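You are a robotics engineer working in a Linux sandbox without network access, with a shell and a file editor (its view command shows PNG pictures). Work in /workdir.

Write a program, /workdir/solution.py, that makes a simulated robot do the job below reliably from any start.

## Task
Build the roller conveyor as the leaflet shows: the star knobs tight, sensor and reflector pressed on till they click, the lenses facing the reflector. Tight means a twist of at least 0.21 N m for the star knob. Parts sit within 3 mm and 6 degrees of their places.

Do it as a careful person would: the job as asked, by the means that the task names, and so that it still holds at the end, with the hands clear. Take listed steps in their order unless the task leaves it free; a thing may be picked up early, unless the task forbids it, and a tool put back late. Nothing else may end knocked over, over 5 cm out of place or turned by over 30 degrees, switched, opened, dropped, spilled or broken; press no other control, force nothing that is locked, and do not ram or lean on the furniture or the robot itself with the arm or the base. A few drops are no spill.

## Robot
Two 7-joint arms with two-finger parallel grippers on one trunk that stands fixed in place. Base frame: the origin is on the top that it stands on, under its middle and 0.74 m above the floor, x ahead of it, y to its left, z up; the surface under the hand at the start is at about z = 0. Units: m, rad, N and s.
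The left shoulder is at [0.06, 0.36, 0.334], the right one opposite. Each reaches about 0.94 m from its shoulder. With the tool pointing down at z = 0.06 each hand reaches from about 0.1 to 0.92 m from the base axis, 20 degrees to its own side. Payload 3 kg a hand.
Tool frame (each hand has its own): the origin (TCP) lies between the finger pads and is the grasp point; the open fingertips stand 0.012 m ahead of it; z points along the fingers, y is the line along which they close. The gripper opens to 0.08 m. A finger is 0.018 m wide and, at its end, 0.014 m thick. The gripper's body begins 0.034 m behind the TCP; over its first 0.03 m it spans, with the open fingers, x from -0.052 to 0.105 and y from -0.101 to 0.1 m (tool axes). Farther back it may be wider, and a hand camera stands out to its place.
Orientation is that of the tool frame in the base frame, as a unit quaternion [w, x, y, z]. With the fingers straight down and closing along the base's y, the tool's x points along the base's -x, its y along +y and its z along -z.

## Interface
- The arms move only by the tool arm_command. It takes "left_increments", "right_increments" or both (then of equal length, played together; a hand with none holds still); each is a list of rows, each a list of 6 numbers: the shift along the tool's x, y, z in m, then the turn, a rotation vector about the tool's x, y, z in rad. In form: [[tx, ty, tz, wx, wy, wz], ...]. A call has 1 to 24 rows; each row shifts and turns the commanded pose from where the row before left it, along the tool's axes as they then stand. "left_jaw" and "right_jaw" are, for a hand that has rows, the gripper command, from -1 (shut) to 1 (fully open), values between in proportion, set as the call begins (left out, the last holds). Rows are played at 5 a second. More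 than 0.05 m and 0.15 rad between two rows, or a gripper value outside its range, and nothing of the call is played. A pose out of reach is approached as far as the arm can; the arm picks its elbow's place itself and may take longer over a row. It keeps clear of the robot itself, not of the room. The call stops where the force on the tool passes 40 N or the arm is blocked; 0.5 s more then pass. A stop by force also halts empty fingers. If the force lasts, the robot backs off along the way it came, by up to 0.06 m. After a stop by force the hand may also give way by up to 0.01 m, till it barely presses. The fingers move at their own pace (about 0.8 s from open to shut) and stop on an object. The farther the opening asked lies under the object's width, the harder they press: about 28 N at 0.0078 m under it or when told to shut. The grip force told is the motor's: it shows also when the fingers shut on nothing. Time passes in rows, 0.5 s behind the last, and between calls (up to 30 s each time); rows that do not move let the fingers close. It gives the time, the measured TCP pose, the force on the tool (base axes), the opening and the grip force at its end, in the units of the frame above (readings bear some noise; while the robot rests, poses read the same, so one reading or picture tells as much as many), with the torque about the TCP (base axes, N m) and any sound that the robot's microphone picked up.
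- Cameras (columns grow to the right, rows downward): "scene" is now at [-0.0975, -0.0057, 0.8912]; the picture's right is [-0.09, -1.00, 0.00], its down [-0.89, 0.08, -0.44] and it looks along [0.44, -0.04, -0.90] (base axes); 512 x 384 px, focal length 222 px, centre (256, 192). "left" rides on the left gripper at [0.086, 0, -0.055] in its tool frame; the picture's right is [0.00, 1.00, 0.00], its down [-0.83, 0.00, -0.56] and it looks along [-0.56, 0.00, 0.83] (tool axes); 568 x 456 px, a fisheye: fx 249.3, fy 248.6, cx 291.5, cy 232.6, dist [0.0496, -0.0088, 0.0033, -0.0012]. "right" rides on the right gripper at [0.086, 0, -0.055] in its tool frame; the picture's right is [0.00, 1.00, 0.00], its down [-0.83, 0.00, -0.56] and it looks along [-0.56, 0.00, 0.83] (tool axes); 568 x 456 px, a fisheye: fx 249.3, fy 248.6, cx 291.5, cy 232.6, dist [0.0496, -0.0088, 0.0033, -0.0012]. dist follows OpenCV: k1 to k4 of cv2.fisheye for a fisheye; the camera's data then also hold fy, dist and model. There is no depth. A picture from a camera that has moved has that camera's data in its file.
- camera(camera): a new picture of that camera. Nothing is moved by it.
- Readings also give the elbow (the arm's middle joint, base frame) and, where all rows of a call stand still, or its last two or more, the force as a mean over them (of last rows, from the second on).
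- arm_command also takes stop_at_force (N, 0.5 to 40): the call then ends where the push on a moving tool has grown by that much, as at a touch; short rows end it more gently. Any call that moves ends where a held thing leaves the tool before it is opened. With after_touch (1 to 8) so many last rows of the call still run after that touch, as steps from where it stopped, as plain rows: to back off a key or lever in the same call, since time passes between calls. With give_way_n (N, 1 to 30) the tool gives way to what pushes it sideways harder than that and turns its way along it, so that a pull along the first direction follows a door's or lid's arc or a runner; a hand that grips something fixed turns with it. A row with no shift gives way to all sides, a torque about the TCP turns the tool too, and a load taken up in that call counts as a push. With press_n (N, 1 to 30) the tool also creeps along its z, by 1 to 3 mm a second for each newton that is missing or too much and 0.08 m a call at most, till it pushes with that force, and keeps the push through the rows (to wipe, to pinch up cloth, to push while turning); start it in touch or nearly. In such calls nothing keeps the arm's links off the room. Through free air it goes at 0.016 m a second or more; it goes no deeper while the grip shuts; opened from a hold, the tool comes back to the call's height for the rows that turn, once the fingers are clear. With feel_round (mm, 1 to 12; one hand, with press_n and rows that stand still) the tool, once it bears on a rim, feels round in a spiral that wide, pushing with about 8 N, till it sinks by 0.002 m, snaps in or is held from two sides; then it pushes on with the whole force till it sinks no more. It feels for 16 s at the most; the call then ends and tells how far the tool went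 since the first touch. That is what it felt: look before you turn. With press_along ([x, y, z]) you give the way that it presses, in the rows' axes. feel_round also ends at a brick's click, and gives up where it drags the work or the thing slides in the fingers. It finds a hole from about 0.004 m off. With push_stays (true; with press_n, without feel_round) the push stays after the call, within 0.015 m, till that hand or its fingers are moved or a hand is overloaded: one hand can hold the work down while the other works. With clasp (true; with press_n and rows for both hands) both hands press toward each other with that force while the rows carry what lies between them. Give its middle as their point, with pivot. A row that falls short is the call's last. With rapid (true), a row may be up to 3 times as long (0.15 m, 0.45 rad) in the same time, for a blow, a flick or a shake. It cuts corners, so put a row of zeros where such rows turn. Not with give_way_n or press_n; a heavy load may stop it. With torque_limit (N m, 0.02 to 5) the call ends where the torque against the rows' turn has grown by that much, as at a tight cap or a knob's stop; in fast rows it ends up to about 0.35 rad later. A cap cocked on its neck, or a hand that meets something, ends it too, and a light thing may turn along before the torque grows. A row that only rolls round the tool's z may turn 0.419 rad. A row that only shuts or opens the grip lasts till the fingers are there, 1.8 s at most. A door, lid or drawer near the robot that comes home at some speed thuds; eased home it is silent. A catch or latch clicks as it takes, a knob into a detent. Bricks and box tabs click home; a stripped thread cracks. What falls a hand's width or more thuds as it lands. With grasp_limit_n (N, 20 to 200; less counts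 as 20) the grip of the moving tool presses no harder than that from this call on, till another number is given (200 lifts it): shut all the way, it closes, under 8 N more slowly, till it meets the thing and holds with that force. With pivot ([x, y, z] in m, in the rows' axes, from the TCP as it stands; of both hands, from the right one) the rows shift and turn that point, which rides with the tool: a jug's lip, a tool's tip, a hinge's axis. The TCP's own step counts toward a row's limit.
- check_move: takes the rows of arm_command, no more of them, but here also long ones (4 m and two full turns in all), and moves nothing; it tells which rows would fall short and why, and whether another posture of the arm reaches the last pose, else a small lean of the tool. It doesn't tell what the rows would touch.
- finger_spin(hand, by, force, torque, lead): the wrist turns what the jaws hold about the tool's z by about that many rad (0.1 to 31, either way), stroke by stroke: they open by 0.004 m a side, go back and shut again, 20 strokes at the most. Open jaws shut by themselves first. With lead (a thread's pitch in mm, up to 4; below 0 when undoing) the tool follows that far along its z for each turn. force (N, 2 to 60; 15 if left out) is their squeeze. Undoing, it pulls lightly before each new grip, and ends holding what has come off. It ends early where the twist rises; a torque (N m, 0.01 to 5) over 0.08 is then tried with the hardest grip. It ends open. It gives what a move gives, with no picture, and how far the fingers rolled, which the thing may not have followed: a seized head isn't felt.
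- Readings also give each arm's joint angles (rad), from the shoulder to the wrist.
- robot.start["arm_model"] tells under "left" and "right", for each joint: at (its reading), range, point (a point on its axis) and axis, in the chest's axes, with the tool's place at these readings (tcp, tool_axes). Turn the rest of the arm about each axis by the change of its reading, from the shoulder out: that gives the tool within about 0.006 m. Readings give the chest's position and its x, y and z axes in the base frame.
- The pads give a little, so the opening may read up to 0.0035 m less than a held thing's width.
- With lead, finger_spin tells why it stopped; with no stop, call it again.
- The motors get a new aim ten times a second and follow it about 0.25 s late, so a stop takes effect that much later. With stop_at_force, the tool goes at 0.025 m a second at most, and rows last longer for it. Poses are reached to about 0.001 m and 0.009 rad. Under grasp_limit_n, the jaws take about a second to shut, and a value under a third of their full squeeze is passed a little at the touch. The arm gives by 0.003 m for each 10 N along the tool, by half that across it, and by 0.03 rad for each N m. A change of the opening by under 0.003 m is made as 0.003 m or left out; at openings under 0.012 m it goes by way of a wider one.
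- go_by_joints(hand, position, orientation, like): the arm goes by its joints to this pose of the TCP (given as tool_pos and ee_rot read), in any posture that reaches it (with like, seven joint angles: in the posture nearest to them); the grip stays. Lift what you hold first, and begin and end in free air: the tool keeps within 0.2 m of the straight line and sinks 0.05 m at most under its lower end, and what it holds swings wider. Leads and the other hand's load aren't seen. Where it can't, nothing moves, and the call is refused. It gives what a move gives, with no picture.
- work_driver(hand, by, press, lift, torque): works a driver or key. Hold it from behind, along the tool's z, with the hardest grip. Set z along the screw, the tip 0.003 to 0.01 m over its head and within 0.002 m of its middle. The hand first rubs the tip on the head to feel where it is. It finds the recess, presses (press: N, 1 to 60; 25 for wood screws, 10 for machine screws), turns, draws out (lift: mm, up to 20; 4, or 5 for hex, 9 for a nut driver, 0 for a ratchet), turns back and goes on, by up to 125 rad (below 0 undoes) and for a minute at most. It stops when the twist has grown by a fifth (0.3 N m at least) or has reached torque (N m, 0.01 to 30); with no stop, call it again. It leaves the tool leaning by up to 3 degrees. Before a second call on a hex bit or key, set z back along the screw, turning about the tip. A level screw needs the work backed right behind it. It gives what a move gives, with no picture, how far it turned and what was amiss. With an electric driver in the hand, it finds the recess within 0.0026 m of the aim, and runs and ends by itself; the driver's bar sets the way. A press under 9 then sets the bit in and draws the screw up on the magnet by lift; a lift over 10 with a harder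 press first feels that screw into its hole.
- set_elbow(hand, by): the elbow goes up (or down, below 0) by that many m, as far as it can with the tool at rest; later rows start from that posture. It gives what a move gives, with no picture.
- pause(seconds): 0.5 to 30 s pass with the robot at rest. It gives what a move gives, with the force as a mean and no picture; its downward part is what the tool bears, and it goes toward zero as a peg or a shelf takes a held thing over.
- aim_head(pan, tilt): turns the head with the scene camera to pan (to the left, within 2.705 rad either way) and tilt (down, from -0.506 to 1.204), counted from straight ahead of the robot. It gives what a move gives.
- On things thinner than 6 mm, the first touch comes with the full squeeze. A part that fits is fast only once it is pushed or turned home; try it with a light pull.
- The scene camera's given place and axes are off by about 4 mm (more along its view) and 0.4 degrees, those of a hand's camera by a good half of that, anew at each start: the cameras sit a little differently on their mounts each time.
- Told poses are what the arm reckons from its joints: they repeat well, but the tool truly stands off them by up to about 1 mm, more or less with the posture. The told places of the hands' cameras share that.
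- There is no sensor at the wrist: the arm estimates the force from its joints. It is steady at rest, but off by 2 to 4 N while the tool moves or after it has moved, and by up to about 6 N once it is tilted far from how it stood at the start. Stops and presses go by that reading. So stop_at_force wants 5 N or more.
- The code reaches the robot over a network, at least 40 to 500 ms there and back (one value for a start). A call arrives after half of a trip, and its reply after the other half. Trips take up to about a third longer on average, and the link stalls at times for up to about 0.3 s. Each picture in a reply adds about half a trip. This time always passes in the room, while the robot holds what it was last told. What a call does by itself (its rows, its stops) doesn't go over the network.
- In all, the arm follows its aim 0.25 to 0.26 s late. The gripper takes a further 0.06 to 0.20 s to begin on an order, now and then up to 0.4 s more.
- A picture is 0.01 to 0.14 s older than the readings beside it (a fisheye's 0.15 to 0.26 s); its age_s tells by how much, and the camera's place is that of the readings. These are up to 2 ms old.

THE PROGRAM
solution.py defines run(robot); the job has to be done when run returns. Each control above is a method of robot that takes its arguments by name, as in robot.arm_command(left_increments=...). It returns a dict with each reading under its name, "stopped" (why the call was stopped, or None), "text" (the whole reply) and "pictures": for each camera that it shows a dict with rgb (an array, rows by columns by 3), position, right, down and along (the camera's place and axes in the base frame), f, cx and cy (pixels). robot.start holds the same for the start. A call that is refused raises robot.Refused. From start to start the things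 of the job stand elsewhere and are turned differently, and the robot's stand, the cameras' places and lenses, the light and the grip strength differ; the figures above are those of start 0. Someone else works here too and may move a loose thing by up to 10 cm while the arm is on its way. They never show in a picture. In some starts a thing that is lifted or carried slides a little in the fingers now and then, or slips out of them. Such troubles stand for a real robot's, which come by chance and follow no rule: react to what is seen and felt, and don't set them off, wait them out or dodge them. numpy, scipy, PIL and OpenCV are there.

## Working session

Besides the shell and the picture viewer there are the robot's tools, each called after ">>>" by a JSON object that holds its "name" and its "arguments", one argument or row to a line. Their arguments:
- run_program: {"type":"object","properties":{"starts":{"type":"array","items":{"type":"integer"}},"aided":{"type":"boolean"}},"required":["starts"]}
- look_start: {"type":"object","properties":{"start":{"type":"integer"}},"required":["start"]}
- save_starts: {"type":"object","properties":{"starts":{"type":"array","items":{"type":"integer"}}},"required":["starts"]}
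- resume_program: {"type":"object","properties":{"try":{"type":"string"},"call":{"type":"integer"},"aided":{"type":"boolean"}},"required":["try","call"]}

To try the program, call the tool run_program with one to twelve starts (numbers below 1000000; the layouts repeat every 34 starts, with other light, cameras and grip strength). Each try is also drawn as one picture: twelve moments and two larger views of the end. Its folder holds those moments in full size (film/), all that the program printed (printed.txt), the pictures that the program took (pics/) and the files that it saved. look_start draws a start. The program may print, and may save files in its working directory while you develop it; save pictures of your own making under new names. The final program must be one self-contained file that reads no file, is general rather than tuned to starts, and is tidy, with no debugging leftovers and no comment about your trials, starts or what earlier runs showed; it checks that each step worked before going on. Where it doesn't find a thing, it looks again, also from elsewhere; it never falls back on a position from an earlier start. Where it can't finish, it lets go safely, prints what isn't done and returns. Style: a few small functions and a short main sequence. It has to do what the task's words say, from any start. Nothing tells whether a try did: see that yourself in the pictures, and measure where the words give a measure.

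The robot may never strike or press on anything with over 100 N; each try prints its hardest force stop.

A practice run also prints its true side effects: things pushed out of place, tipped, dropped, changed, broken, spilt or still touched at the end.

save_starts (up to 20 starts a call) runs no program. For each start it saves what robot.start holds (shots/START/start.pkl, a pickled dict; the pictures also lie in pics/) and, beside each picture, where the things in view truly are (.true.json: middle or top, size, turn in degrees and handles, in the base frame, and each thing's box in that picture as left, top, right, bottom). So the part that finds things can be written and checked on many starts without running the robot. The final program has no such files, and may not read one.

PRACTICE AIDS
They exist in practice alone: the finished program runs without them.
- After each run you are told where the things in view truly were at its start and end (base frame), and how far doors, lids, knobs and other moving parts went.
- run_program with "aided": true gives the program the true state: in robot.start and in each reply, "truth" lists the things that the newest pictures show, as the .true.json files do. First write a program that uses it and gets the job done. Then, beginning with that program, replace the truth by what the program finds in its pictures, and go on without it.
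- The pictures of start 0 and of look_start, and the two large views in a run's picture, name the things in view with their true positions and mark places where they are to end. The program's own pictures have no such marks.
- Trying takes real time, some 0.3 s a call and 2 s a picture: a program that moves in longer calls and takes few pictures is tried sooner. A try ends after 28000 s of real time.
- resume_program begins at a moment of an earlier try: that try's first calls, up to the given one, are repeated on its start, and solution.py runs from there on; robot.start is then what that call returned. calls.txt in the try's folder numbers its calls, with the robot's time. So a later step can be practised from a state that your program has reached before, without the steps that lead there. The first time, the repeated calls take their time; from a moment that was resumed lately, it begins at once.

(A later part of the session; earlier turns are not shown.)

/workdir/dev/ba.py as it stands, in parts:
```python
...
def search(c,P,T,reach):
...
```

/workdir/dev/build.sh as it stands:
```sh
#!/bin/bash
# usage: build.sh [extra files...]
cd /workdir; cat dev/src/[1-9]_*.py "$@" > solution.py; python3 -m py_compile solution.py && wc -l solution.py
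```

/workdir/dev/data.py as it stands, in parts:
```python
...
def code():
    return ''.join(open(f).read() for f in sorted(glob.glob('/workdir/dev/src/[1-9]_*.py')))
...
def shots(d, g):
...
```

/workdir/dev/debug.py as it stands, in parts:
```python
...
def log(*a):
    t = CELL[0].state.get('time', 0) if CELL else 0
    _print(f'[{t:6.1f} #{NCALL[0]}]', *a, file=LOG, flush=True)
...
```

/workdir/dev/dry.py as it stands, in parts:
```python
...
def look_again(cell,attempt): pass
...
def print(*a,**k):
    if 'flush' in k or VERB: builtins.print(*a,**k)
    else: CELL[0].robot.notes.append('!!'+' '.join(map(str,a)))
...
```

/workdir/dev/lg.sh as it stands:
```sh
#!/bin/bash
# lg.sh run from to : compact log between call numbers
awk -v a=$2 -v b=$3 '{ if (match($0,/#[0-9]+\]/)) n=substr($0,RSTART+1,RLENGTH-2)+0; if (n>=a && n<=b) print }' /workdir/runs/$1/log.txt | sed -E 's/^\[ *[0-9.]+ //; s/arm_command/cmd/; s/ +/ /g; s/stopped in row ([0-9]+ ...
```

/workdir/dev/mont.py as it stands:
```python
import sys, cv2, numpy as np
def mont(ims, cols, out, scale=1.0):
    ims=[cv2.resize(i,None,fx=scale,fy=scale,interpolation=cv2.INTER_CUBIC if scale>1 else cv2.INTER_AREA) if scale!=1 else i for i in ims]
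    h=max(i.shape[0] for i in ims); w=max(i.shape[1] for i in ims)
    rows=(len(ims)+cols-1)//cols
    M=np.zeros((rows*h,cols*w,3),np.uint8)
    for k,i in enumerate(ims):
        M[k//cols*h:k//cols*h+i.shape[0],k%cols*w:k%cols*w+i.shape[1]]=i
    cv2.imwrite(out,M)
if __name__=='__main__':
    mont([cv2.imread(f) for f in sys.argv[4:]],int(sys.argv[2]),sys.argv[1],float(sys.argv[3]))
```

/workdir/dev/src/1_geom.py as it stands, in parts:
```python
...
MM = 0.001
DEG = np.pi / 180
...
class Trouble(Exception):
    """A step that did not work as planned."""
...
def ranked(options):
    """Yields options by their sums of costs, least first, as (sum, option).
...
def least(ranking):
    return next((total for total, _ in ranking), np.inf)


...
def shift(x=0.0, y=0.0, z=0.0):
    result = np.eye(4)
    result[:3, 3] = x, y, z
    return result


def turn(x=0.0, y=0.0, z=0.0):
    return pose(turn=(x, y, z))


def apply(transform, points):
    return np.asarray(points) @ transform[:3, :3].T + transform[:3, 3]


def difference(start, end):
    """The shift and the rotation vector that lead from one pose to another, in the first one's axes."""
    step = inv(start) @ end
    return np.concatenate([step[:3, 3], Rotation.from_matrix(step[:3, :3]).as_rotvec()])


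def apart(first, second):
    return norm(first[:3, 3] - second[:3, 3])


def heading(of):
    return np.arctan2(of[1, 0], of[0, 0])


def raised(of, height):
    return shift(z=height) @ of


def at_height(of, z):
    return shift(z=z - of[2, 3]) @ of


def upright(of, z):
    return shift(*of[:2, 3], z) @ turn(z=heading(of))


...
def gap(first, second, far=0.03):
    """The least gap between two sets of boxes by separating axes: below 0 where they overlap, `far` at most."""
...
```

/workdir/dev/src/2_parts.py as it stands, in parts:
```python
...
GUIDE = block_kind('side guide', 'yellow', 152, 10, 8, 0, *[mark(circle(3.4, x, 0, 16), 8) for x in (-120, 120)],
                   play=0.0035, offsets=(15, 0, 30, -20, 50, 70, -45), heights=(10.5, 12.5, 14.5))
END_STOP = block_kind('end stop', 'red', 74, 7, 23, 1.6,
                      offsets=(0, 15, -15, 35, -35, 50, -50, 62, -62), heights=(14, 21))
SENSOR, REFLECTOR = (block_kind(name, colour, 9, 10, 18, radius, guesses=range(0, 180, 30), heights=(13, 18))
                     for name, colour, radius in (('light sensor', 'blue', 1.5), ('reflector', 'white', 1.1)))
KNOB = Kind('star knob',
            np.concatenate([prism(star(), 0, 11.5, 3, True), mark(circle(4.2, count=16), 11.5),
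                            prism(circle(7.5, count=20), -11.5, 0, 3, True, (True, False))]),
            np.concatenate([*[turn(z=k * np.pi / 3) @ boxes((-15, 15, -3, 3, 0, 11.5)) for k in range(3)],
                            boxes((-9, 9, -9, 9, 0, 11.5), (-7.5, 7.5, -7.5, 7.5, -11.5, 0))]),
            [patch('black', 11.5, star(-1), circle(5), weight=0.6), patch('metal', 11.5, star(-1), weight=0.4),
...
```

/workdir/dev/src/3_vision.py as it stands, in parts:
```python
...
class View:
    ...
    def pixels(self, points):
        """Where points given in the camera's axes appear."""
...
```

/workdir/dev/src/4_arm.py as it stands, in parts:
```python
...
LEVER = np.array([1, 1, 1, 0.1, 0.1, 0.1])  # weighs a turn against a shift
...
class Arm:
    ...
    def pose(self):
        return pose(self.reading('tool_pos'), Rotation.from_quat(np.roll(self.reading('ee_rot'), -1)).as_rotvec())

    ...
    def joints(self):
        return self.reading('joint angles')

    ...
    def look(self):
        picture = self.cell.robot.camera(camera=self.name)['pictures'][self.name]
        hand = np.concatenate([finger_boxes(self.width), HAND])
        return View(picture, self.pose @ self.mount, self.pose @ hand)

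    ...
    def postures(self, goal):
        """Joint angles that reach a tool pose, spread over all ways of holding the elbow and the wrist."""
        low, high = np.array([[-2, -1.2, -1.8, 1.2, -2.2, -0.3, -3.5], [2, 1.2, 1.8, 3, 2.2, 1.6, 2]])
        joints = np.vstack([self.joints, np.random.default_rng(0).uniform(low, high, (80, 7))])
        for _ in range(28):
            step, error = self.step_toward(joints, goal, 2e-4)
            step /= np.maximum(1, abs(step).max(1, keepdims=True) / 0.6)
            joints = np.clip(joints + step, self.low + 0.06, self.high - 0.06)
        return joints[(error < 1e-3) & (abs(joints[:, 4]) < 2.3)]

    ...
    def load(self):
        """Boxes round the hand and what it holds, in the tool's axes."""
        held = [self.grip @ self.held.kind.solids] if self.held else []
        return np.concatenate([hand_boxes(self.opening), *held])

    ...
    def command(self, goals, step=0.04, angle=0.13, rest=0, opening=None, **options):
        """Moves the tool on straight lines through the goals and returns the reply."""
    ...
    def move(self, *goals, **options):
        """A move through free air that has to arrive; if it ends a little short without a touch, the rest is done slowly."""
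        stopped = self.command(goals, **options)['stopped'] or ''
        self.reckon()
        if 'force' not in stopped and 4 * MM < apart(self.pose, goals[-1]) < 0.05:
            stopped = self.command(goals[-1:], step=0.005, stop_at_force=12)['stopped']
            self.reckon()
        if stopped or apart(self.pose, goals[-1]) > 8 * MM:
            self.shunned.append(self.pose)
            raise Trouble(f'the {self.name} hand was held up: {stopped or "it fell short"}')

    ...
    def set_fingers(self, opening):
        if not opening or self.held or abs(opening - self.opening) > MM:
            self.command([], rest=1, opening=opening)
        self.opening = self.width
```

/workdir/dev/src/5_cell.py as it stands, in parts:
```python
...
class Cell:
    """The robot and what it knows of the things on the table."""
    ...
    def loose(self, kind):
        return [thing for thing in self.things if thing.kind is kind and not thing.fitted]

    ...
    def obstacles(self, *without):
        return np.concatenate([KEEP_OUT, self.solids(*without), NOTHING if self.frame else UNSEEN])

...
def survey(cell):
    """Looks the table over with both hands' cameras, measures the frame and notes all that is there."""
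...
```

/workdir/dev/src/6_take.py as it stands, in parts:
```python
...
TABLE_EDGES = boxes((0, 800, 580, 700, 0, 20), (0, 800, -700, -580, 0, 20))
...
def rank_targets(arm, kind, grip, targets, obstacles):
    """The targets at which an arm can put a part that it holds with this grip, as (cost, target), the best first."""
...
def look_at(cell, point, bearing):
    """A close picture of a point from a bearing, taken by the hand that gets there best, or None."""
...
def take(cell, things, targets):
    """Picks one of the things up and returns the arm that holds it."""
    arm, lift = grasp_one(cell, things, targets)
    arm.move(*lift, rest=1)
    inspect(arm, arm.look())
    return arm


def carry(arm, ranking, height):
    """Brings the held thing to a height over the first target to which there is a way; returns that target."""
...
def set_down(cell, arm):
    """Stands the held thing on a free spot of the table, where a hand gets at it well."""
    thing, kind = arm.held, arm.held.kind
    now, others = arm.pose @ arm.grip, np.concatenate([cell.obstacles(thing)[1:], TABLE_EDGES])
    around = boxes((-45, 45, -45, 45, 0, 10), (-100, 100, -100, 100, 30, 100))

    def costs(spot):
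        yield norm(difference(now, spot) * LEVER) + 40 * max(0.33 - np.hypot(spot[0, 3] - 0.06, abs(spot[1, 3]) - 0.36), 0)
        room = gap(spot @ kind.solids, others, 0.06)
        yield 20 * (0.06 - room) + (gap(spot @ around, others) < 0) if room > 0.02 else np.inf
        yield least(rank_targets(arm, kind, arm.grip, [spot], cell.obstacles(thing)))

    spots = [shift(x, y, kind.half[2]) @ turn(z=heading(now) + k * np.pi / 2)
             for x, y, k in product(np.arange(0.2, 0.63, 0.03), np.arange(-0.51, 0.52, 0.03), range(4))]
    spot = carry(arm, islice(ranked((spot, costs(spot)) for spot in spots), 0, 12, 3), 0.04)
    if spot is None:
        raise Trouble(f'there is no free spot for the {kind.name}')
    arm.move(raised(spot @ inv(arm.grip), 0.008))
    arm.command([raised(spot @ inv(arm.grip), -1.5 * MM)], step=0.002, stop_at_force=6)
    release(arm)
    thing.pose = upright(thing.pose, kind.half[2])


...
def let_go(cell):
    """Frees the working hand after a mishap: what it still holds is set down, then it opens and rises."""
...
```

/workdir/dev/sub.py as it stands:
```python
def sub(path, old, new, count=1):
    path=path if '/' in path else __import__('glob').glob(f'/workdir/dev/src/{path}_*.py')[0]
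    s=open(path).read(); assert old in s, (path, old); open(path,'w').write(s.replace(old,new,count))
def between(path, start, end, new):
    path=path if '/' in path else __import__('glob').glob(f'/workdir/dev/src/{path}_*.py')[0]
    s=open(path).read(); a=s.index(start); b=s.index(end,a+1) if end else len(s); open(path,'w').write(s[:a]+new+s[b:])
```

```bash
cd /workdir; cp -r dev/src dev/src_bak8; PYTHONPATH=dev python3 - <<'E'
from sub import *
sub('4',"""        if 'force' not in stopped and 4 * MM < apart(self.pose, goals[-1]) < 0.05:""","""        if 'force' not in stopped and 'left the tool' not in stopped and 4 * MM < apart(self.pose, goals[-1]) < 0.05:""")
sub('4',"(abs(joints[:, 4]) < 2.3)]","(abs(joints[:, 4]) < 1.9)]")
sub('6',"""    arm.move(raised(spot @ inv(arm.grip), 0.008))
    arm.command([raised(spot @ inv(arm.grip), -1.5 * MM)], step=0.002, stop_at_force=6)""","""    arm.move(raised(spot @ inv(arm.grip), 0.02))
    arm.command([raised(spot @ inv(arm.grip), -1.5 * MM)], step=0.002, stop_at_force=6)""")
E
sed -n 90,140p dev/debug.py
cat > /tmp/m.py <<'E'


def all_truth(cell):
    tr = SHOTS[-1]['truth']
    return tr or []
def tumble(cell, arm, rng):
    thing, kind = arm.held, arm.held.kind
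    now, others = arm.pose @ arm.grip, np.concatenate([cell.obstacles(thing)[1:], TABLE_EDGES])
    def costs(spot):
        yield 0.3 * norm(difference(now, spot) * LEVER) + 40 * max(0.3 - np.hypot(spot[0, 3] - 0.06, abs(spot[1, 3]) - 0.36), 0) + 10 * max(abs(spot[1, 3]) - 0.45, 0)
        room = gap(spot @ kind.solids, others, 0.06)
        yield 20 * (0.06 - room) if room > 0.02 else np.inf
        yield least(rank_targets(arm, kind, arm.grip, [spot], cell.obstacles(thing)))
    tip = turn(x=0.75) if kind in (END_STOP, GUIDE) else turn(y=rng.uniform(0.5, 1.0) * np.sign(arm.grip[1, 1] + 1e-9))
    if kind is KNOB:
        tip = pose(turn=inv(arm.grip)[:3, 1] * rng.uniform(0.6, 1.1))
    spots = [shift(x, y, rng.uniform(0.08, 0.15)) @ turn(z=heading(now) + k * np.pi / 2) @ tip
             for x, y, k in product(np.arange(0.2, 0.63, 0.03), np.arange(-0.51, 0.52, 0.03), range(4))]
    flat = {id(s): at_height(s, 0.03) for s in spots}
    def costs2(spot):
        yield 0.3 * norm(difference(now, spot) * LEVER) + 40 * max(0.3 - np.hypot(spot[0, 3] - 0.06, abs(spot[1, 3]) - 0.36), 0) + 10 * max(abs(spot[1, 3]) - 0.45, 0)
        room = gap(flat[id(spot)] @ kind.solids, others, 0.06)
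        yield 20 * (0.06 - room) if room > 0.02 else np.inf
        yield least(rank_targets(arm, kind, arm.grip, [spot], cell.obstacles(thing)))
    spot = carry(arm, islice(ranked((spot, costs2(spot)) for spot in spots), 0, 12, 3), 0.001)
    if spot is None: raise Trouble('no spot')
    arm.held = None
    arm.set_fingers(0.06)
    arm.move(raised(arm.aim, 0.05), rest=3)
    arm.look()
    c = [t for t in all_truth(cell) if t['name'] == kind.name]
    t = min(c, key=lambda t: norm(np.array(t['centre'][:2]) - spot[:2, 3])) if c else None
    thing.pose = shift(*t['centre']) @ turn(z=t['yaw'] * DEG) if t else upright(spot, 0.01)
    log('PRINT fell', kind.name, t and (np.round(np.array(t['centre']) * 1000), t['tilt'], t['yaw']))
def run(robot):
    cell = Cell(robot); survey(cell); done = []
    rng = np.random.default_rng(int(cell.things[-1].pose[0, 3] * 1e5))
    for kind in (END_STOP, SENSOR, REFLECTOR, KNOB, KNOB, KNOB):
        log('STEP', kind.name)
        try:
            arm = take(cell, [t for t in cell.loose(kind) if t not in done], [])
            done.append(arm.held)
            tumble(cell, arm, rng)
        except Trouble as trouble:
            log('PRINT', trouble); let_go(cell)
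    log('STEP looks')
    for thing in done:
        log('PRINT close', thing.kind.name, len(SHOTS), thing.pose[:3, 3] * 1000)
        for bearing in (np.pi, np.pi + 1.4, np.pi - 1.4):
            look_at(cell, thing.pose[:3, 3], bearing)
    log('STEP again', len(SHOTS))
    look_again(cell, 1)
E
dev/build.sh /tmp/m.py dev/debug.py
```

```text
        for v in views: SHOTS[v.n]['fits'].append((kind.name, start, r[0], r[1], np.float32(blockers), spread))
    return r
def save_state(name='state.pkl'):
    c = CELL[0]
    pickle.dump(dict(things=[(t.kind.name, t.kind.half, t.pose, t.fitted) for t in c.things], mounts=[a.mount for a in c.arms]), open(name, 'wb'))
def finish():
    pickle.dump(SHOTS, open('shots.pkl', 'wb'))
    pickle.dump(SNAP, open('snaps.pkl', 'wb'))
    if CELL: save_state()
_print = print
def print(*a):
    log('PRINT', *a); _print(*a)
_co = carry_out
def carry_out(cell, step, again):
    log('STEP', step.name); _co(cell, step, again)
_run = run
def run(robot):
    try:
        _run(robot)
    except Exception:
        log(traceback.format_exc()); _print(traceback.format_exc()[-300:])
    finally:
        finish()
1805 solution.py
```

>>> {"name": "run_program", "arguments": {
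  "starts": [3,8,10,21,25,31],
  "aided": true
}}

```text
start 3: the program ran to its end; ended at 244 s after 174 calls; force stops 0; side effects: none; picture: runs/031_start3/film.png
truly, at the start (base frame, m): drive roller middle [0.521, 0.396, 0.02], turned -119.0 degrees; steel roller middle [0.481, 0.418, 0.02], turned -119.0 degrees; steel roller middle [0.562, 0.374, 0.02], turned -119.0 degrees; steel roller middle [0.602, 0.352, 0.02], turned -119.0 degrees; steel roller middle [0.353, -0.228, 0.02], turned -89.0 degrees; steel roller middle [0.399, -0.227, 0.02], turned -89.0 degrees; steel roller middle [0.445, -0.225, 0.02], turned -89.0 degrees; side guide middle [0.189, 0.027, 0.008], turned -93.0 degrees; side guide middle [0.266, 0.026, 0.008], turned -84.0 degrees; end stop middle [0.102, -0.165, 0.023], turned 23.0 degrees; star knob middle [0.195, 0.333, 0.012], turned -87.0 degrees; star knob middle [0.247, -0.164, 0.012], turned -90.0 degrees; star knob middle [0.3, 0.289, 0.012], turned -86.0 degrees; star knob middle [0.286, -0.225, 0.012], turned -91.0 degrees; light sensor middle [0.243, -0.219, 0.018], turned -65.0 degrees; reflector middle [0.354, 0.434, 0.018], turned -114.0 degrees
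truly, at the end (base frame, m): drive roller middle [0.521, 0.396, 0.02], turned -119.0 degrees; steel roller middle [0.481, 0.418, 0.02], turned -119.0 degrees; steel roller middle [0.562, 0.374, 0.02], turned -119.0 degrees; steel roller middle [0.602, 0.352, 0.02], turned -119.0 degrees; steel roller middle [0.353, -0.228, 0.02], turned -89.0 degrees; steel roller middle [0.399, -0.227, 0.02], turned -89.0 degrees; steel roller middle [0.445, -0.225, 0.02], turned -89.0 degrees; side guide middle [0.189, 0.027, 0.008], turned -93.0 degrees; side guide middle [0.266, 0.026, 0.008], turned -84.0 degrees; end stop middle [0.326, -0.416, 0.007], turned -57.0 degrees; star knob middle [0.195, 0.333, 0.012], turned -87.0 degrees; star knob middle [0.237, -0.096, 0.012], turned -99.0 degrees; star knob middle [0.3, 0.289, 0.012], turned -86.0 degrees; star knob middle [0.286, -0.225, 0.012], turned -91.0 degrees; light sensor middle [0.421, 0.004, 0.009], turned 116.0 degrees; reflector middle [0.381, 0.402, 0.009], turned -130.0 degrees

start 8: the program ran to its end; ended at 465 s after 277 calls; force stops 0; side effects: none; picture: runs/031_start8/film.png
truly, at the start (base frame, m): drive roller middle [0.514, 0.389, 0.02], turned -105.0 degrees; steel roller middle [0.47, 0.401, 0.02], turned -105.0 degrees; steel roller middle [0.559, 0.378, 0.02], turned -105.0 degrees; steel roller middle [0.603, 0.366, 0.02], turned -105.0 degrees; steel roller middle [0.483, -0.258, 0.02], turned -120.0 degrees; steel roller middle [0.523, -0.281, 0.02], turned -120.0 degrees; steel roller middle [0.563, -0.304, 0.02], turned -120.0 degrees; side guide middle [0.191, 0.095, 0.008], turned -77.0 degrees; side guide middle [0.261, 0.047, 0.008], turned -90.0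 degrees; end stop middle [0.212, -0.228, 0.023], turned -3.0 degrees; star knob middle [0.346, 0.339, 0.012], turned -113.0 degrees; star knob middle [0.307, -0.153, 0.012], turned -88.0 degrees; star knob middle [0.274, 0.262, 0.012], turned -90.0 degrees; star knob middle [0.395, -0.197, 0.012], turned -94.0 degrees; light sensor middle [0.397, -0.347, 0.018], turned -116.0 degrees; reflector middle [0.287, 0.433, 0.018], turned -63.0 degrees
truly, at the end (base frame, m): drive roller middle [0.514, 0.389, 0.02], turned -105.0 degrees; steel roller middle [0.47, 0.401, 0.02], turned -105.0 degrees; steel roller middle [0.559, 0.378, 0.02], turned -105.0 degrees; steel roller middle [0.603, 0.366, 0.02], turned -105.0 degrees; steel roller middle [0.483, -0.258, 0.02], turned -120.0 degrees; steel roller middle [0.523, -0.281, 0.02], turned -120.0 degrees; steel roller middle [0.563, -0.304, 0.02], turned -120.0 degrees; side guide middle [0.191, 0.095, 0.008], turned -77.0 degrees; side guide middle [0.261, 0.047, 0.008], turned -90.0 degrees; end stop middle [0.387, 0.052, 0.007], turned 175.0 degrees; star knob middle [0.361, 0.435, 0.012], turned -12.0 degrees; star knob middle [0.307, -0.153, 0.012], turned -88.0 degrees; star knob middle [0.555, -0.481, 0.014], turned -65.0 degrees; star knob middle [0.38, -0.263, 0.014], turned 62.0 degrees; light sensor middle [0.491, -0.504, 0.01], turned 23.0 degrees; reflector middle [0.532, 0.545, 0.009], turned 116.0 degrees

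start 10: the program ran to its end; ended at 389 s after 254 calls; force stops 0; side effects: none; picture: runs/031_start10/film.png
truly, at the start (base frame, m): drive roller middle [0.466, 0.386, 0.02], turned -89.0 degrees; steel roller middle [0.42, 0.385, 0.02], turned -89.0 degrees; steel roller middle [0.512, 0.386, 0.02], turned -89.0 degrees; steel roller middle [0.558, 0.387, 0.02], turned -89.0 degrees; steel roller middle [0.378, -0.295, 0.02], turned -84.0 degrees; steel roller middle [0.423, -0.29, 0.02], turned -84.0 degrees; steel roller middle [0.469, -0.285, 0.02], turned -84.0 degrees; side guide middle [0.221, -0.003, 0.008], turned -91.0 degrees; side guide middle [0.283, 0.071, 0.008], turned -96.0 degrees; end stop middle [0.131, -0.13, 0.023], turned 15.0 degrees; star knob middle [0.187, 0.291, 0.012], turned -117.0 degrees; star knob middle [0.38, -0.165, 0.012], turned -108.0 degrees; star knob middle [0.363, 0.281, 0.012], turned -102.0 degrees; star knob middle [0.217, -0.202, 0.012], turned -67.0 degrees; light sensor middle [0.288, -0.284, 0.018], turned -113.0 degrees; reflector middle [0.252, 0.439, 0.018], turned -82.0 degrees
truly, at the end (base frame, m): drive roller middle [0.466, 0.386, 0.02], turned -89.0 degrees; steel roller middle [0.42, 0.385, 0.02], turned -89.0 degrees; steel roller middle [0.512, 0.386, 0.02], turned -89.0 degrees; steel roller middle [0.558, 0.387, 0.02], turned -89.0 degrees; steel roller middle [0.378, -0.295, 0.02], turned -84.0 degrees; steel roller middle [0.423, -0.29, 0.02], turned -84.0 degrees; steel roller middle [0.469, -0.285, 0.02], turned -84.0 degrees; side guide middle [0.221, -0.003, 0.008], turned -91.0 degrees; side guide middle [0.283, 0.071, 0.008], turned -96.0 degrees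; end stop middle [0.415, 0.032, 0.007], turned -43.0 degrees; star knob middle [0.187, 0.291, 0.012], turned -117.0 degrees; star knob middle [0.482, -0.432, 0.014], turned -141.0 degrees; star knob middle [0.406, 0.51, 0.014], turned 48.0 degrees; light sensor middle [0.444, 0.114, 0.018], turned -58.0 degrees; reflector middle [0.453, -0.012, 0.025], turned 0.0 degrees; leaflet middle [0.636, 0.066, 0.133], turned -93.0 degrees

start 21: the program ran to its end; ended at 309 s after 176 calls; force stops 1, the hardest at 53 N; side effects: none; picture: runs/031_start21/film.png
truly, at the start (base frame, m): drive roller middle [0.421, 0.411, 0.02], turned -123.0 degrees; steel roller middle [0.383, 0.436, 0.02], turned -123.0 degrees; steel roller middle [0.46, 0.386, 0.02], turned -123.0 degrees; steel roller middle [0.498, 0.361, 0.02], turned -123.0 degrees; steel roller middle [0.374, -0.316, 0.02], turned -87.0 degrees; steel roller middle [0.42, -0.314, 0.02], turned -87.0 degrees; steel roller middle [0.466, -0.311, 0.02], turned -87.0 degrees; side guide middle [0.185, 0.089, 0.008], turned -93.0 degrees; side guide middle [0.261, 0.028, 0.008], turned -90.0 degrees; end stop middle [0.097, -0.161, 0.023], turned 36.0 degrees; star knob middle [0.21, 0.292, 0.012], turned -117.0 degrees; star knob middle [0.267, -0.184, 0.012], turned -66.0 degrees; star knob middle [0.27, 0.216, 0.012], turned -95.0 degrees; star knob middle [0.361, -0.165, 0.012], turned -116.0 degrees; light sensor middle [0.175, -0.292, 0.018], turned -88.0 degrees; reflector middle [0.272, 0.297, 0.018], turned -98.0 degrees
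truly, at the end (base frame, m): drive roller middle [0.421, 0.411, 0.02], turned -123.0 degrees; steel roller middle [0.383, 0.436, 0.02], turned -123.0 degrees; steel roller middle [0.46, 0.386, 0.02], turned -123.0 degrees; steel roller middle [0.498, 0.361, 0.02], turned -123.0 degrees; steel roller middle [0.374, -0.316, 0.02], turned -87.0 degrees; steel roller middle [0.42, -0.314, 0.02], turned -87.0 degrees; steel roller middle [0.466, -0.311, 0.02], turned -87.0 degrees; side guide middle [0.185, 0.089, 0.008], turned -93.0 degrees; side guide middle [0.261, 0.028, 0.008], turned -90.0 degrees; end stop middle [0.699, 0.173, 0.009], turned -98.0 degrees; star knob middle [0.513, -0.261, 0.012], turned 10.0 degrees; star knob middle [0.604, 0.212, 0.013], turned 106.0 degrees; star knob middle [0.27, 0.216, 0.012], turned -95.0 degrees; star knob middle [0.209, -0.569, 0.012], turned 127.0 degrees; light sensor middle [0.765, 0.276, 0.009], turned 92.0 degrees; reflector middle [0.686, -0.466, 0.018], turned 83.0 degrees
in move
    raise Trouble(f'the {self.name} hand was held up: {stopped or "it fell short"}')
<run_path>.Trouble: the left hand was held up: stopped in row 9 (left hand): the force on the tool passed its limit at 53 N (the readings are from after the stop); the commanded pose is now the measured one

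start 25: the program ran to its end; ended at 488 s after 258 calls; force stops 0; side effects: none; picture: runs/031_start25/film.png
truly, at the start (base frame, m): drive roller middle [0.441, 0.396, 0.02], turned -75.0 degrees; steel roller middle [0.397, 0.384, 0.02], turned -75.0 degrees; steel roller middle [0.485, 0.408, 0.02], turned -75.0 degrees; steel roller middle [0.53, 0.42, 0.02], turned -75.0 degrees; steel roller middle [0.42, -0.334, 0.02], turned -62.0 degrees; steel roller middle [0.461, -0.312, 0.02], turned -62.0 degrees; steel roller middle [0.502, -0.291, 0.02], turned -62.0 degrees; side guide middle [0.193, 0.097, 0.008], turned -88.0 degrees; side guide middle [0.252, 0.021, 0.008], turned -89.0 degrees; end stop middle [0.165, -0.226, 0.023], turned 36.0 degrees; star knob middle [0.17, 0.291, 0.012], turned -109.0 degrees; star knob middle [0.291, -0.179, 0.012], turned -115.0 degrees; star knob middle [0.301, 0.315, 0.012], turned -65.0 degrees; star knob middle [0.269, -0.233, 0.012], turned -99.0 degrees; light sensor middle [0.293, -0.301, 0.018], turned -109.0 degrees; reflector middle [0.229, 0.293, 0.018], turned -66.0 degrees
truly, at the end (base frame, m): drive roller middle [0.441, 0.396, 0.02], turned -75.0 degrees; steel roller middle [0.397, 0.384, 0.02], turned -74.0 degrees; steel roller middle [0.485, 0.408, 0.02], turned -75.0 degrees; steel roller middle [0.53, 0.42, 0.02], turned -75.0 degrees; steel roller middle [0.42, -0.334, 0.02], turned -62.0 degrees; steel roller middle [0.461, -0.312, 0.02], turned -62.0 degrees; steel roller middle [0.502, -0.291, 0.02], turned -62.0 degrees; side guide middle [0.193, 0.097, 0.008], turned -88.0 degrees; side guide middle [0.252, 0.021, 0.008], turned -89.0 degrees; end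 stop middle [0.662, 0.452, 0.007], turned 38.0 degrees; star knob middle [0.17, 0.291, 0.012], turned -109.0 degrees; star knob middle [0.453, 0.087, 0.013], turned 70.0 degrees; star knob middle [0.287, 0.303, 0.012], turned -97.0 degrees; star knob middle [0.364, -0.002, 0.012], turned -87.0 degrees; light sensor middle [0.394, -0.026, 0.009], turned 72.0 degrees; reflector middle [0.314, -0.513, 0.009], turned -77.0 degrees

start 31: the program ran to its end; ended at 486 s after 276 calls; force stops 0; side effects: none; picture: runs/031_start31/film.png
truly, at the start (base frame, m): drive roller middle [0.404, 0.376, 0.02], turned -80.0 degrees; steel roller middle [0.358, 0.368, 0.02], turned -80.0 degrees; steel roller middle [0.449, 0.384, 0.02], turned -80.0 degrees; steel roller middle [0.494, 0.391, 0.02], turned -80.0 degrees; steel roller middle [0.5, -0.275, 0.02], turned -105.0 degrees; steel roller middle [0.544, -0.287, 0.02], turned -105.0 degrees; steel roller middle [0.589, -0.298, 0.02], turned -105.0 degrees; side guide middle [0.19, -0.02, 0.008], turned -92.0 degrees; side guide middle [0.282, 0.017, 0.008], turned -94.0 degrees; end stop middle [0.237, -0.27, 0.023], turned 9.0 degrees; star knob middle [0.169, 0.306, 0.012], turned -128.0 degrees; star knob middle [0.29, -0.175, 0.012], turned -77.0 degrees; star knob middle [0.241, 0.286, 0.012], turned -57.0 degrees; star knob middle [0.299, -0.272, 0.012], turned -103.0 degrees; light sensor middle [0.341, -0.197, 0.018], turned -100.0 degrees; reflector middle [0.262, 0.399, 0.018], turned -57.0 degrees
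truly, at the end (base frame, m): drive roller middle [0.404, 0.376, 0.02], turned -80.0 degrees; steel roller middle [0.358, 0.368, 0.02], turned -80.0 degrees; steel roller middle [0.449, 0.384, 0.02], turned -80.0 degrees; steel roller middle [0.494, 0.391, 0.02], turned -80.0 degrees; steel roller middle [0.5, -0.275, 0.02], turned -105.0 degrees; steel roller middle [0.544, -0.287, 0.02], turned -105.0 degrees; steel roller middle [0.589, -0.298, 0.02], turned -105.0 degrees; side guide middle [0.19, -0.02, 0.008], turned -92.0 degrees; side guide middle [0.282, 0.017, 0.008], turned -94.0 degrees; end stop middle [0.592, 0.41, 0.007], turned 160.0 degrees; star knob middle [0.169, 0.306, 0.012], turned -128.0 degrees; star knob middle [0.329, -0.209, 0.012], turned -141.0 degrees; star knob middle [0.311, -0.341, 0.012], turned -101.0 degrees; star knob middle [0.424, -0.012, 0.012], turned 105.0 degrees; light sensor middle [0.406, -0.208, 0.009], turned 3.0 degrees; reflector middle [0.4, 0.095, 0.009], turned -171.0 degrees
```

```bash
cd /workdir; grep -h -E "PRINT|STEP again|Error" runs/031_*/log.txt | grep -v close | sed -E 's/^\[ *[0-9.]+ //' | cut -c1-150; dev/lg.sh 031_start21 168 180 200
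```

```text
#70] PRINT fell end stop (array([415.,  32.,   7.]), 90, -179.0)
#91] PRINT fell light sensor (array([444., 114.,  18.]), 180, -58.0)
#110] PRINT fell reflector (array([453., -12.,  25.]), 140, 0.0)
#128] PRINT fell star knob (array([406., 510.,  14.]), 90, 48.0)
#143] PRINT fell star knob (array([406., 510.,  14.]), 90, 48.0)
#161] PRINT fell star knob (array([ 482., -432.,   14.]), 90, -141.0)
#237] STEP again 53
#63] PRINT fell end stop (array([699., 173.,   9.]), 92, -98.0)
#82] PRINT fell light sensor (array([765., 276.,   9.]), 90, 92.0)
#105] PRINT fell reflector (array([ 686., -466.,   18.]), 180, 83.0)
#120] PRINT fell star knob (array([ 209., -569.,   12.]), 57, 127.0)
#141] PRINT fell star knob (array([604., 212.,  13.]), 61, 106.0)
#162] PRINT fell star knob (array([ 513., -261.,   12.]), 180, 10.0)
#64] PRINT fell end stop (array([662., 452.,   7.]), 90, 38.0)
#83] PRINT fell light sensor (array([394., -26.,   9.]), 90, 72.0)
#105] PRINT fell reflector (array([ 338., -455.,    9.]), 90, -66.0)
#123] PRINT fell star knob (array([364.,  -2.,  12.]), 180, -87.0)
#142] PRINT fell star knob (array([453.,  87.,  13.]), 61, 70.0)
#157] PRINT fell star knob (array([287., 303.,  12.]), 180, -97.0)
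#240] STEP again 52
#66] PRINT fell end stop (array([ 326., -416.,    7.]), 90, -57.0)
#83] PRINT fell light sensor (array([421.,   4.,   9.]), 90, 116.0)
#95] PRINT the left hand was held up: stopped in row 4 (left hand): the held thing left the tool; the commanded pose is now the measured one
#103] PRINT the star knob is no longer where it was
#109] PRINT the star knob is no longer where it was
#115] PRINT the star knob is no longer where it was
#156] STEP again 29
#62] PRINT fell end stop (array([592., 410.,   7.]), 90, 160.0)
#79] PRINT fell light sensor (array([ 406., -208.,    9.]), 90, 4.0)
#97] PRINT fell reflector (array([400.,  95.,   9.]), 90, -171.0)
#115] PRINT fell star knob (array([424., -12.,  12.]), 0, 105.0)
#134] PRINT fell star knob (array([ 329., -209.,   12.]), 180, -141.0)
#160] PRINT fell star knob (array([ 311., -341.,   12.]), 60, -101.0)
#258] STEP again 53
#63] PRINT fell end stop (array([387.,  52.,   7.]), 90, 175.0)
#85] PRINT fell light sensor (array([ 491., -504.,   10.]), 90, 23.0)
#109] PRINT fell reflector (array([532., 545.,   9.]), 90, 116.0)
#127] PRINT fell star knob (array([ 380., -263.,   14.]), 90, 62.0)
#144] PRINT fell star knob (array([361., 435.,  12.]), 180, -12.0)
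#165] PRINT fell star knob (array([ 380., -263.,   14.]), 90, 62.0)
#256] STEP again 53
#169] cmd left 24  [688.4 236.2 240.1] F [-0.4 -0.8 1.4] T -0.08 w 0.0604 
#170] cmd left 5  [688.1 235.4 104.2] F [-0.3 0.1 1. ] T -0.06 w 0.0604 
#171] look left 36
#171] PRINT close light sensor 37 [765. 276. 9.]
#173] cmd left 21  [741.2 275.7 64.3] F [-0.3 -0.8 1.5] T -0.15 w 0.0604 
#174] look left 37
#176] cmd left 18  [722.6 300.4 61.1] F [-0.3 -1.8 1.3] T -0.1 w 0.0604 STOP9 the force on the tool passed its limit at 53 N (the readings are from after the stop) {q: array([-0.15, 0.73, 0.26, 1.78, 
#176] Traceback (most recent call last):
 File "solution.py", line 1801, in run
 _run(robot)
 ~~~~^^^^^^^
 File "solution.py", line 1691, in run
 look_at(cell, thing.pose[:3, 3], bearing)
 ~~~~~~~^^^^^^^^^^^^^^^^^^^^^^^^^^^^^^^^^^
 File "solution.py", line 1171, in look_at
 return views_from(arm, [tool])[0]
 ~~~~~~~~~~^^^^^^^^^^^^^
 File "solution.py", line 957, in views_from
 arm.travel([goal])
 ~~~~~~~~~~^^^^^^^^
 File "solution.py", line 842, in travel
 if self.reach(path):
 ~~~~~~~~~~^^^^^^
 File "solution.py", line 836, in reach
 eased = entries and (self.glide(path, entries[0][1] + 0.5) or self.change_posture(entries, path))
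 ~~~~~~~~~~^^^^^^^^^^^^^^^^^^^^^^^^^^^
 File "solution.py", line 763, in glide
 return any(self.follow(way, path, limit) for way in ways)
 File "solution.py", line 763, in <genexpr>
 return any(self.follow(way, path, limit) for way in ways)
 ~~~~~~~~~~~^^^^^^^^^^^^^^^^^^
 File "solution.py", line 755, in follow
 self.move(*way, path[0], rest=1)
 ~~~~~~~~~^^^^^^^^^^^^^^^^^^^^^^^
 File "solution.py", line 725, in move
 raise Trouble(fthe {self.name} hand was held up: {stopped or "it fell short"})
<run_path>.Trouble: the left hand was held up: STOP9 the force on the tool passed its limit at 53 N (the readings are from after the stop)
```

```bash
cd /workdir; grep "find leaflet" runs/031_start21/log.txt | cut -c1-150; grep "#176" runs/031_start21/log.txt | head -1 | sed -E 's/.*\{.q/q/' | cut -c1-200; python3 - <<'E'
import pickle, numpy as np
np.set_printoptions(precision=2, suppress=True)
s=pickle.load(open('/workdir/runs/031_start21/snaps.pkl','rb'))
for k in (173,176): print(k, np.array(s[k]['state']['left_joint angles']), np.array(s[k]['state']['left_ee_rot']), s[k]['state']['left_elbow'])
E
cat dev/crop.py; ls runs/031_start21/film
```

```text
[  63.7 #45] find leaflet [10] ['[544.43 -34.48   6.05][ 0.02 -0.19 -8.35]']
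q': array([-0.15,  0.73,  0.26,  1.78, -0.28,  0.6 , -0.47])}
173 [ 0.04  0.78  0.1   1.63 -0.11  0.73  0.19] [ 0. -0.  1.  0.] [0.3398, 0.3419, 0.501]
176 [-0.15  0.73  0.26  1.78 -0.28  0.6  -0.47] [0.03 0.36 0.93 0.  ] [0.3311, 0.3809, 0.5161]
"""crop.py out cols x0 x1 y0 y1 scale dir looks... : montage of crops of numbered looks"""
import sys,glob,os,cv2,numpy as np
sys.path.insert(0,'/workdir/dev')
from mont import mont
cols=int(sys.argv[1]); x0,x1,y0,y1=map(int,sys.argv[2].split(',')); sc=float(sys.argv[3]); ims=[]
for a in sys.argv[4:]:
    if not a.lstrip('-').isdigit():
        files=sorted((f for f in glob.glob(a+'/pics/*.png') if not os.path.basename(f).startswith('000')),key=lambda f:int(os.path.basename(f).split('_')[0])); continue
    im=cv2.imread(files[int(a)])[y0:y1,x0:x1]
    im=cv2.resize((255*(im/255.)**0.7).astype(np.uint8),None,fx=sc,fy=sc,interpolation=cv2.INTER_CUBIC if sc>1 else cv2.INTER_AREA)
    cv2.putText(im,a,(3,14),0,.5,(255,0,255),1); ims.append(im)
mont(ims,cols,'/workdir/v/a.png')
00_0s.png
01_20s.png
02_38s.png
03_59s.png
04_97s.png
05_118s.png
06_133s.png
07_160s.png
08_192s.png
09_226s.png
10_268s.png
11_309s.png
```

```bash
cd /workdir; python3 dev/crop.py 2 0,568,0,456 0.9 runs/031_start21 36 37; python3 -c "
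import cv2,numpy as np
a=cv2.imread('/workdir/v/a.png'); b=cv2.imread('/workdir/runs/031_start21/film/11_309s.png'); b=cv2.resize(b,(int(b.shape[1]*a.shape[0]/b.shape[0]),a.shape[0])); cv2.imwrite('/workdir/v/a.png',np.hstack([a,b]))"
```

```text
(no output)
```

View /workdir/v/a.png

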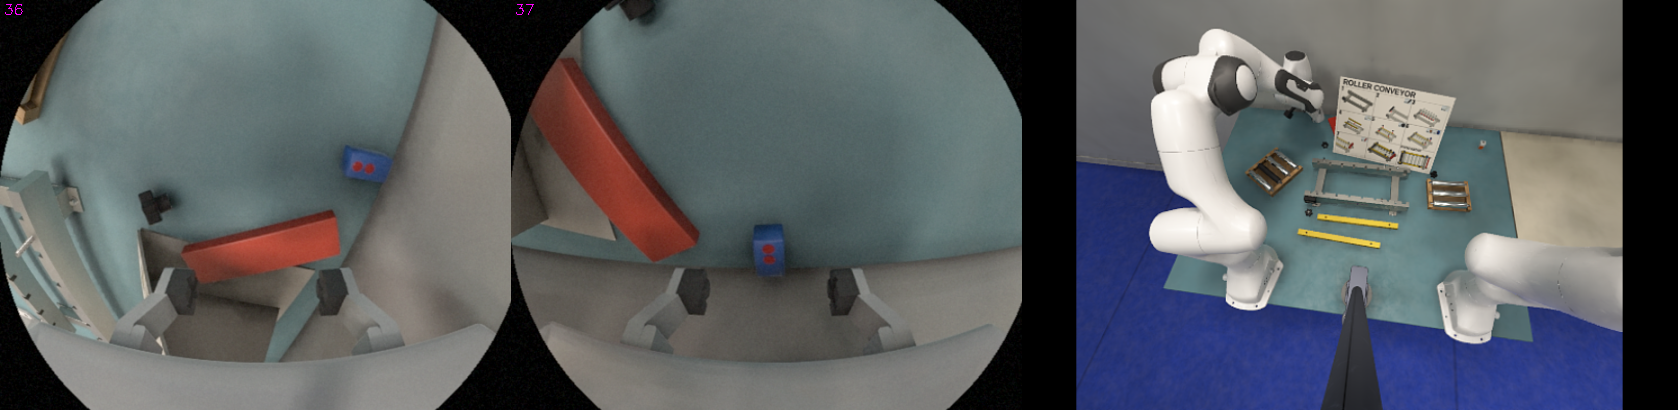

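```bash
cd /workdir; cat dev/data.py | head -60; cat > /tmp/cl.py <<'E'
import sys; sys.path.insert(0,'dev')
from data import *; exec(code())
from mont import mont
import re
ims=[]
for run in ('031_start31','031_start25','031_start8'):
    V,S=shots('runs/'+run,globals())[:2]
    for l in open(f'runs/{run}/log.txt'):
        m=re.search(r'close (.*) (\d+) \[(.*)\]',l)
        if m and m.group(1)!='end stop':
            n=int(m.group(2)); p=np.array(m.group(3).split(),float)/1000
            for v in V[n:n+2]:
                u=v.pixels(apply(inv(v.camera),p)).astype(int)
                im=np.pad(v.lens['rgb'],((50,50),(50,50),(0,0)))[u[1]+5:u[1]+95,u[0]+5:u[0]+95,::-1]
                ims.append(cv2.resize((255*(im/255.)**0.7).astype(np.uint8),(150,150),interpolation=cv2.INTER_CUBIC))
mont(ims,10,'v/a.png')
E
python3 /tmp/cl.py
```

```text
import pickle, glob, json, numpy as np
def survey(s):
    return pickle.load(open(glob.glob(f'/workdir/runs/00[67]_start{s}/log.pkl')[0],'rb'))
def truth(s):
    T=[]
    for f in sorted(glob.glob(f'/workdir/shots/{s%34}/pics/*.true.json')):
        for t in json.load(open(f))['things']:
            if not any(u['name']==t['name'] and np.allclose(u['centre'],t['centre'],atol=2e-3) for u in T): T.append(t)
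    return T
STARTS=[0,3,6,7,9,21,25,27]
def code():
    return ''.join(open(f).read() for f in sorted(glob.glob('/workdir/dev/src/[1-9]_*.py')))
def overlay(view, items, scale=2, crop=None):
    import cv2
    im=cv2.resize(np.ascontiguousarray(view.lens['rgb'][:,:,::-1]),None,fx=scale,fy=scale,interpolation=cv2.INTER_CUBIC)
    im=(255*(im/255.)**0.7).astype(np.uint8)
    for edges,world,blockers in items:
        pl=np.linalg.inv(view.camera)@world
        e=view.visible(edges,pl,blockers)
        for p in view.pixels(e[:,0]@pl[:3,:3].T+pl[:3,3]):
            q=((p+0.5)*scale-0.5).round().astype(int); im[q[1],q[0]]=(255,0,255)
            if scale>2: im[q[1]:q[1]+2,q[0]:q[0]+2]=(255,0,255)
    if crop is not None:
        c=view.pixels((np.linalg.inv(view.camera)@np.r_[crop[0],1])[:3]); r=crop[1]*scale
        im=cv2.getRectSubPix(im,(2*r,2*r),tuple(float(x) for x in np.round((c+0.5)*scale)+0.5))
    return im
def shots(d, g):
    import cv2, os
    S=pickle.load(open(d+'/shots.pkl','rb')); st=pickle.load(open(d+'/state.pkl','rb')); V=[]
    files=sorted((f for f in glob.glob(d+'/pics/*.png') if not os.path.basename(f).startswith('000')),key=lambda f:int(os.path.basename(f).split('_')[0]))[-len(S):]
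    for s,f in zip(S,files):
        p=s['pic']
        if 'rgb' in p: p['rgb']=cv2.imdecode(p['rgb'],1)
        else: p['rgb']=cv2.imread(f)[:,:,::-1].copy()
        v=g['View'](p,(s['tool'] if st['mounts'][0][0,3]>.05 else g['told_camera'](p))@st['mounts'][s['name']=='right'],s['tool']@np.concatenate([g['finger_boxes'](s['width']),g['HAND']]))
        v.fits=s['fits']; v.tool=s['tool']; v.truth=s.get('truth'); V.append(v)
    return V,st
```

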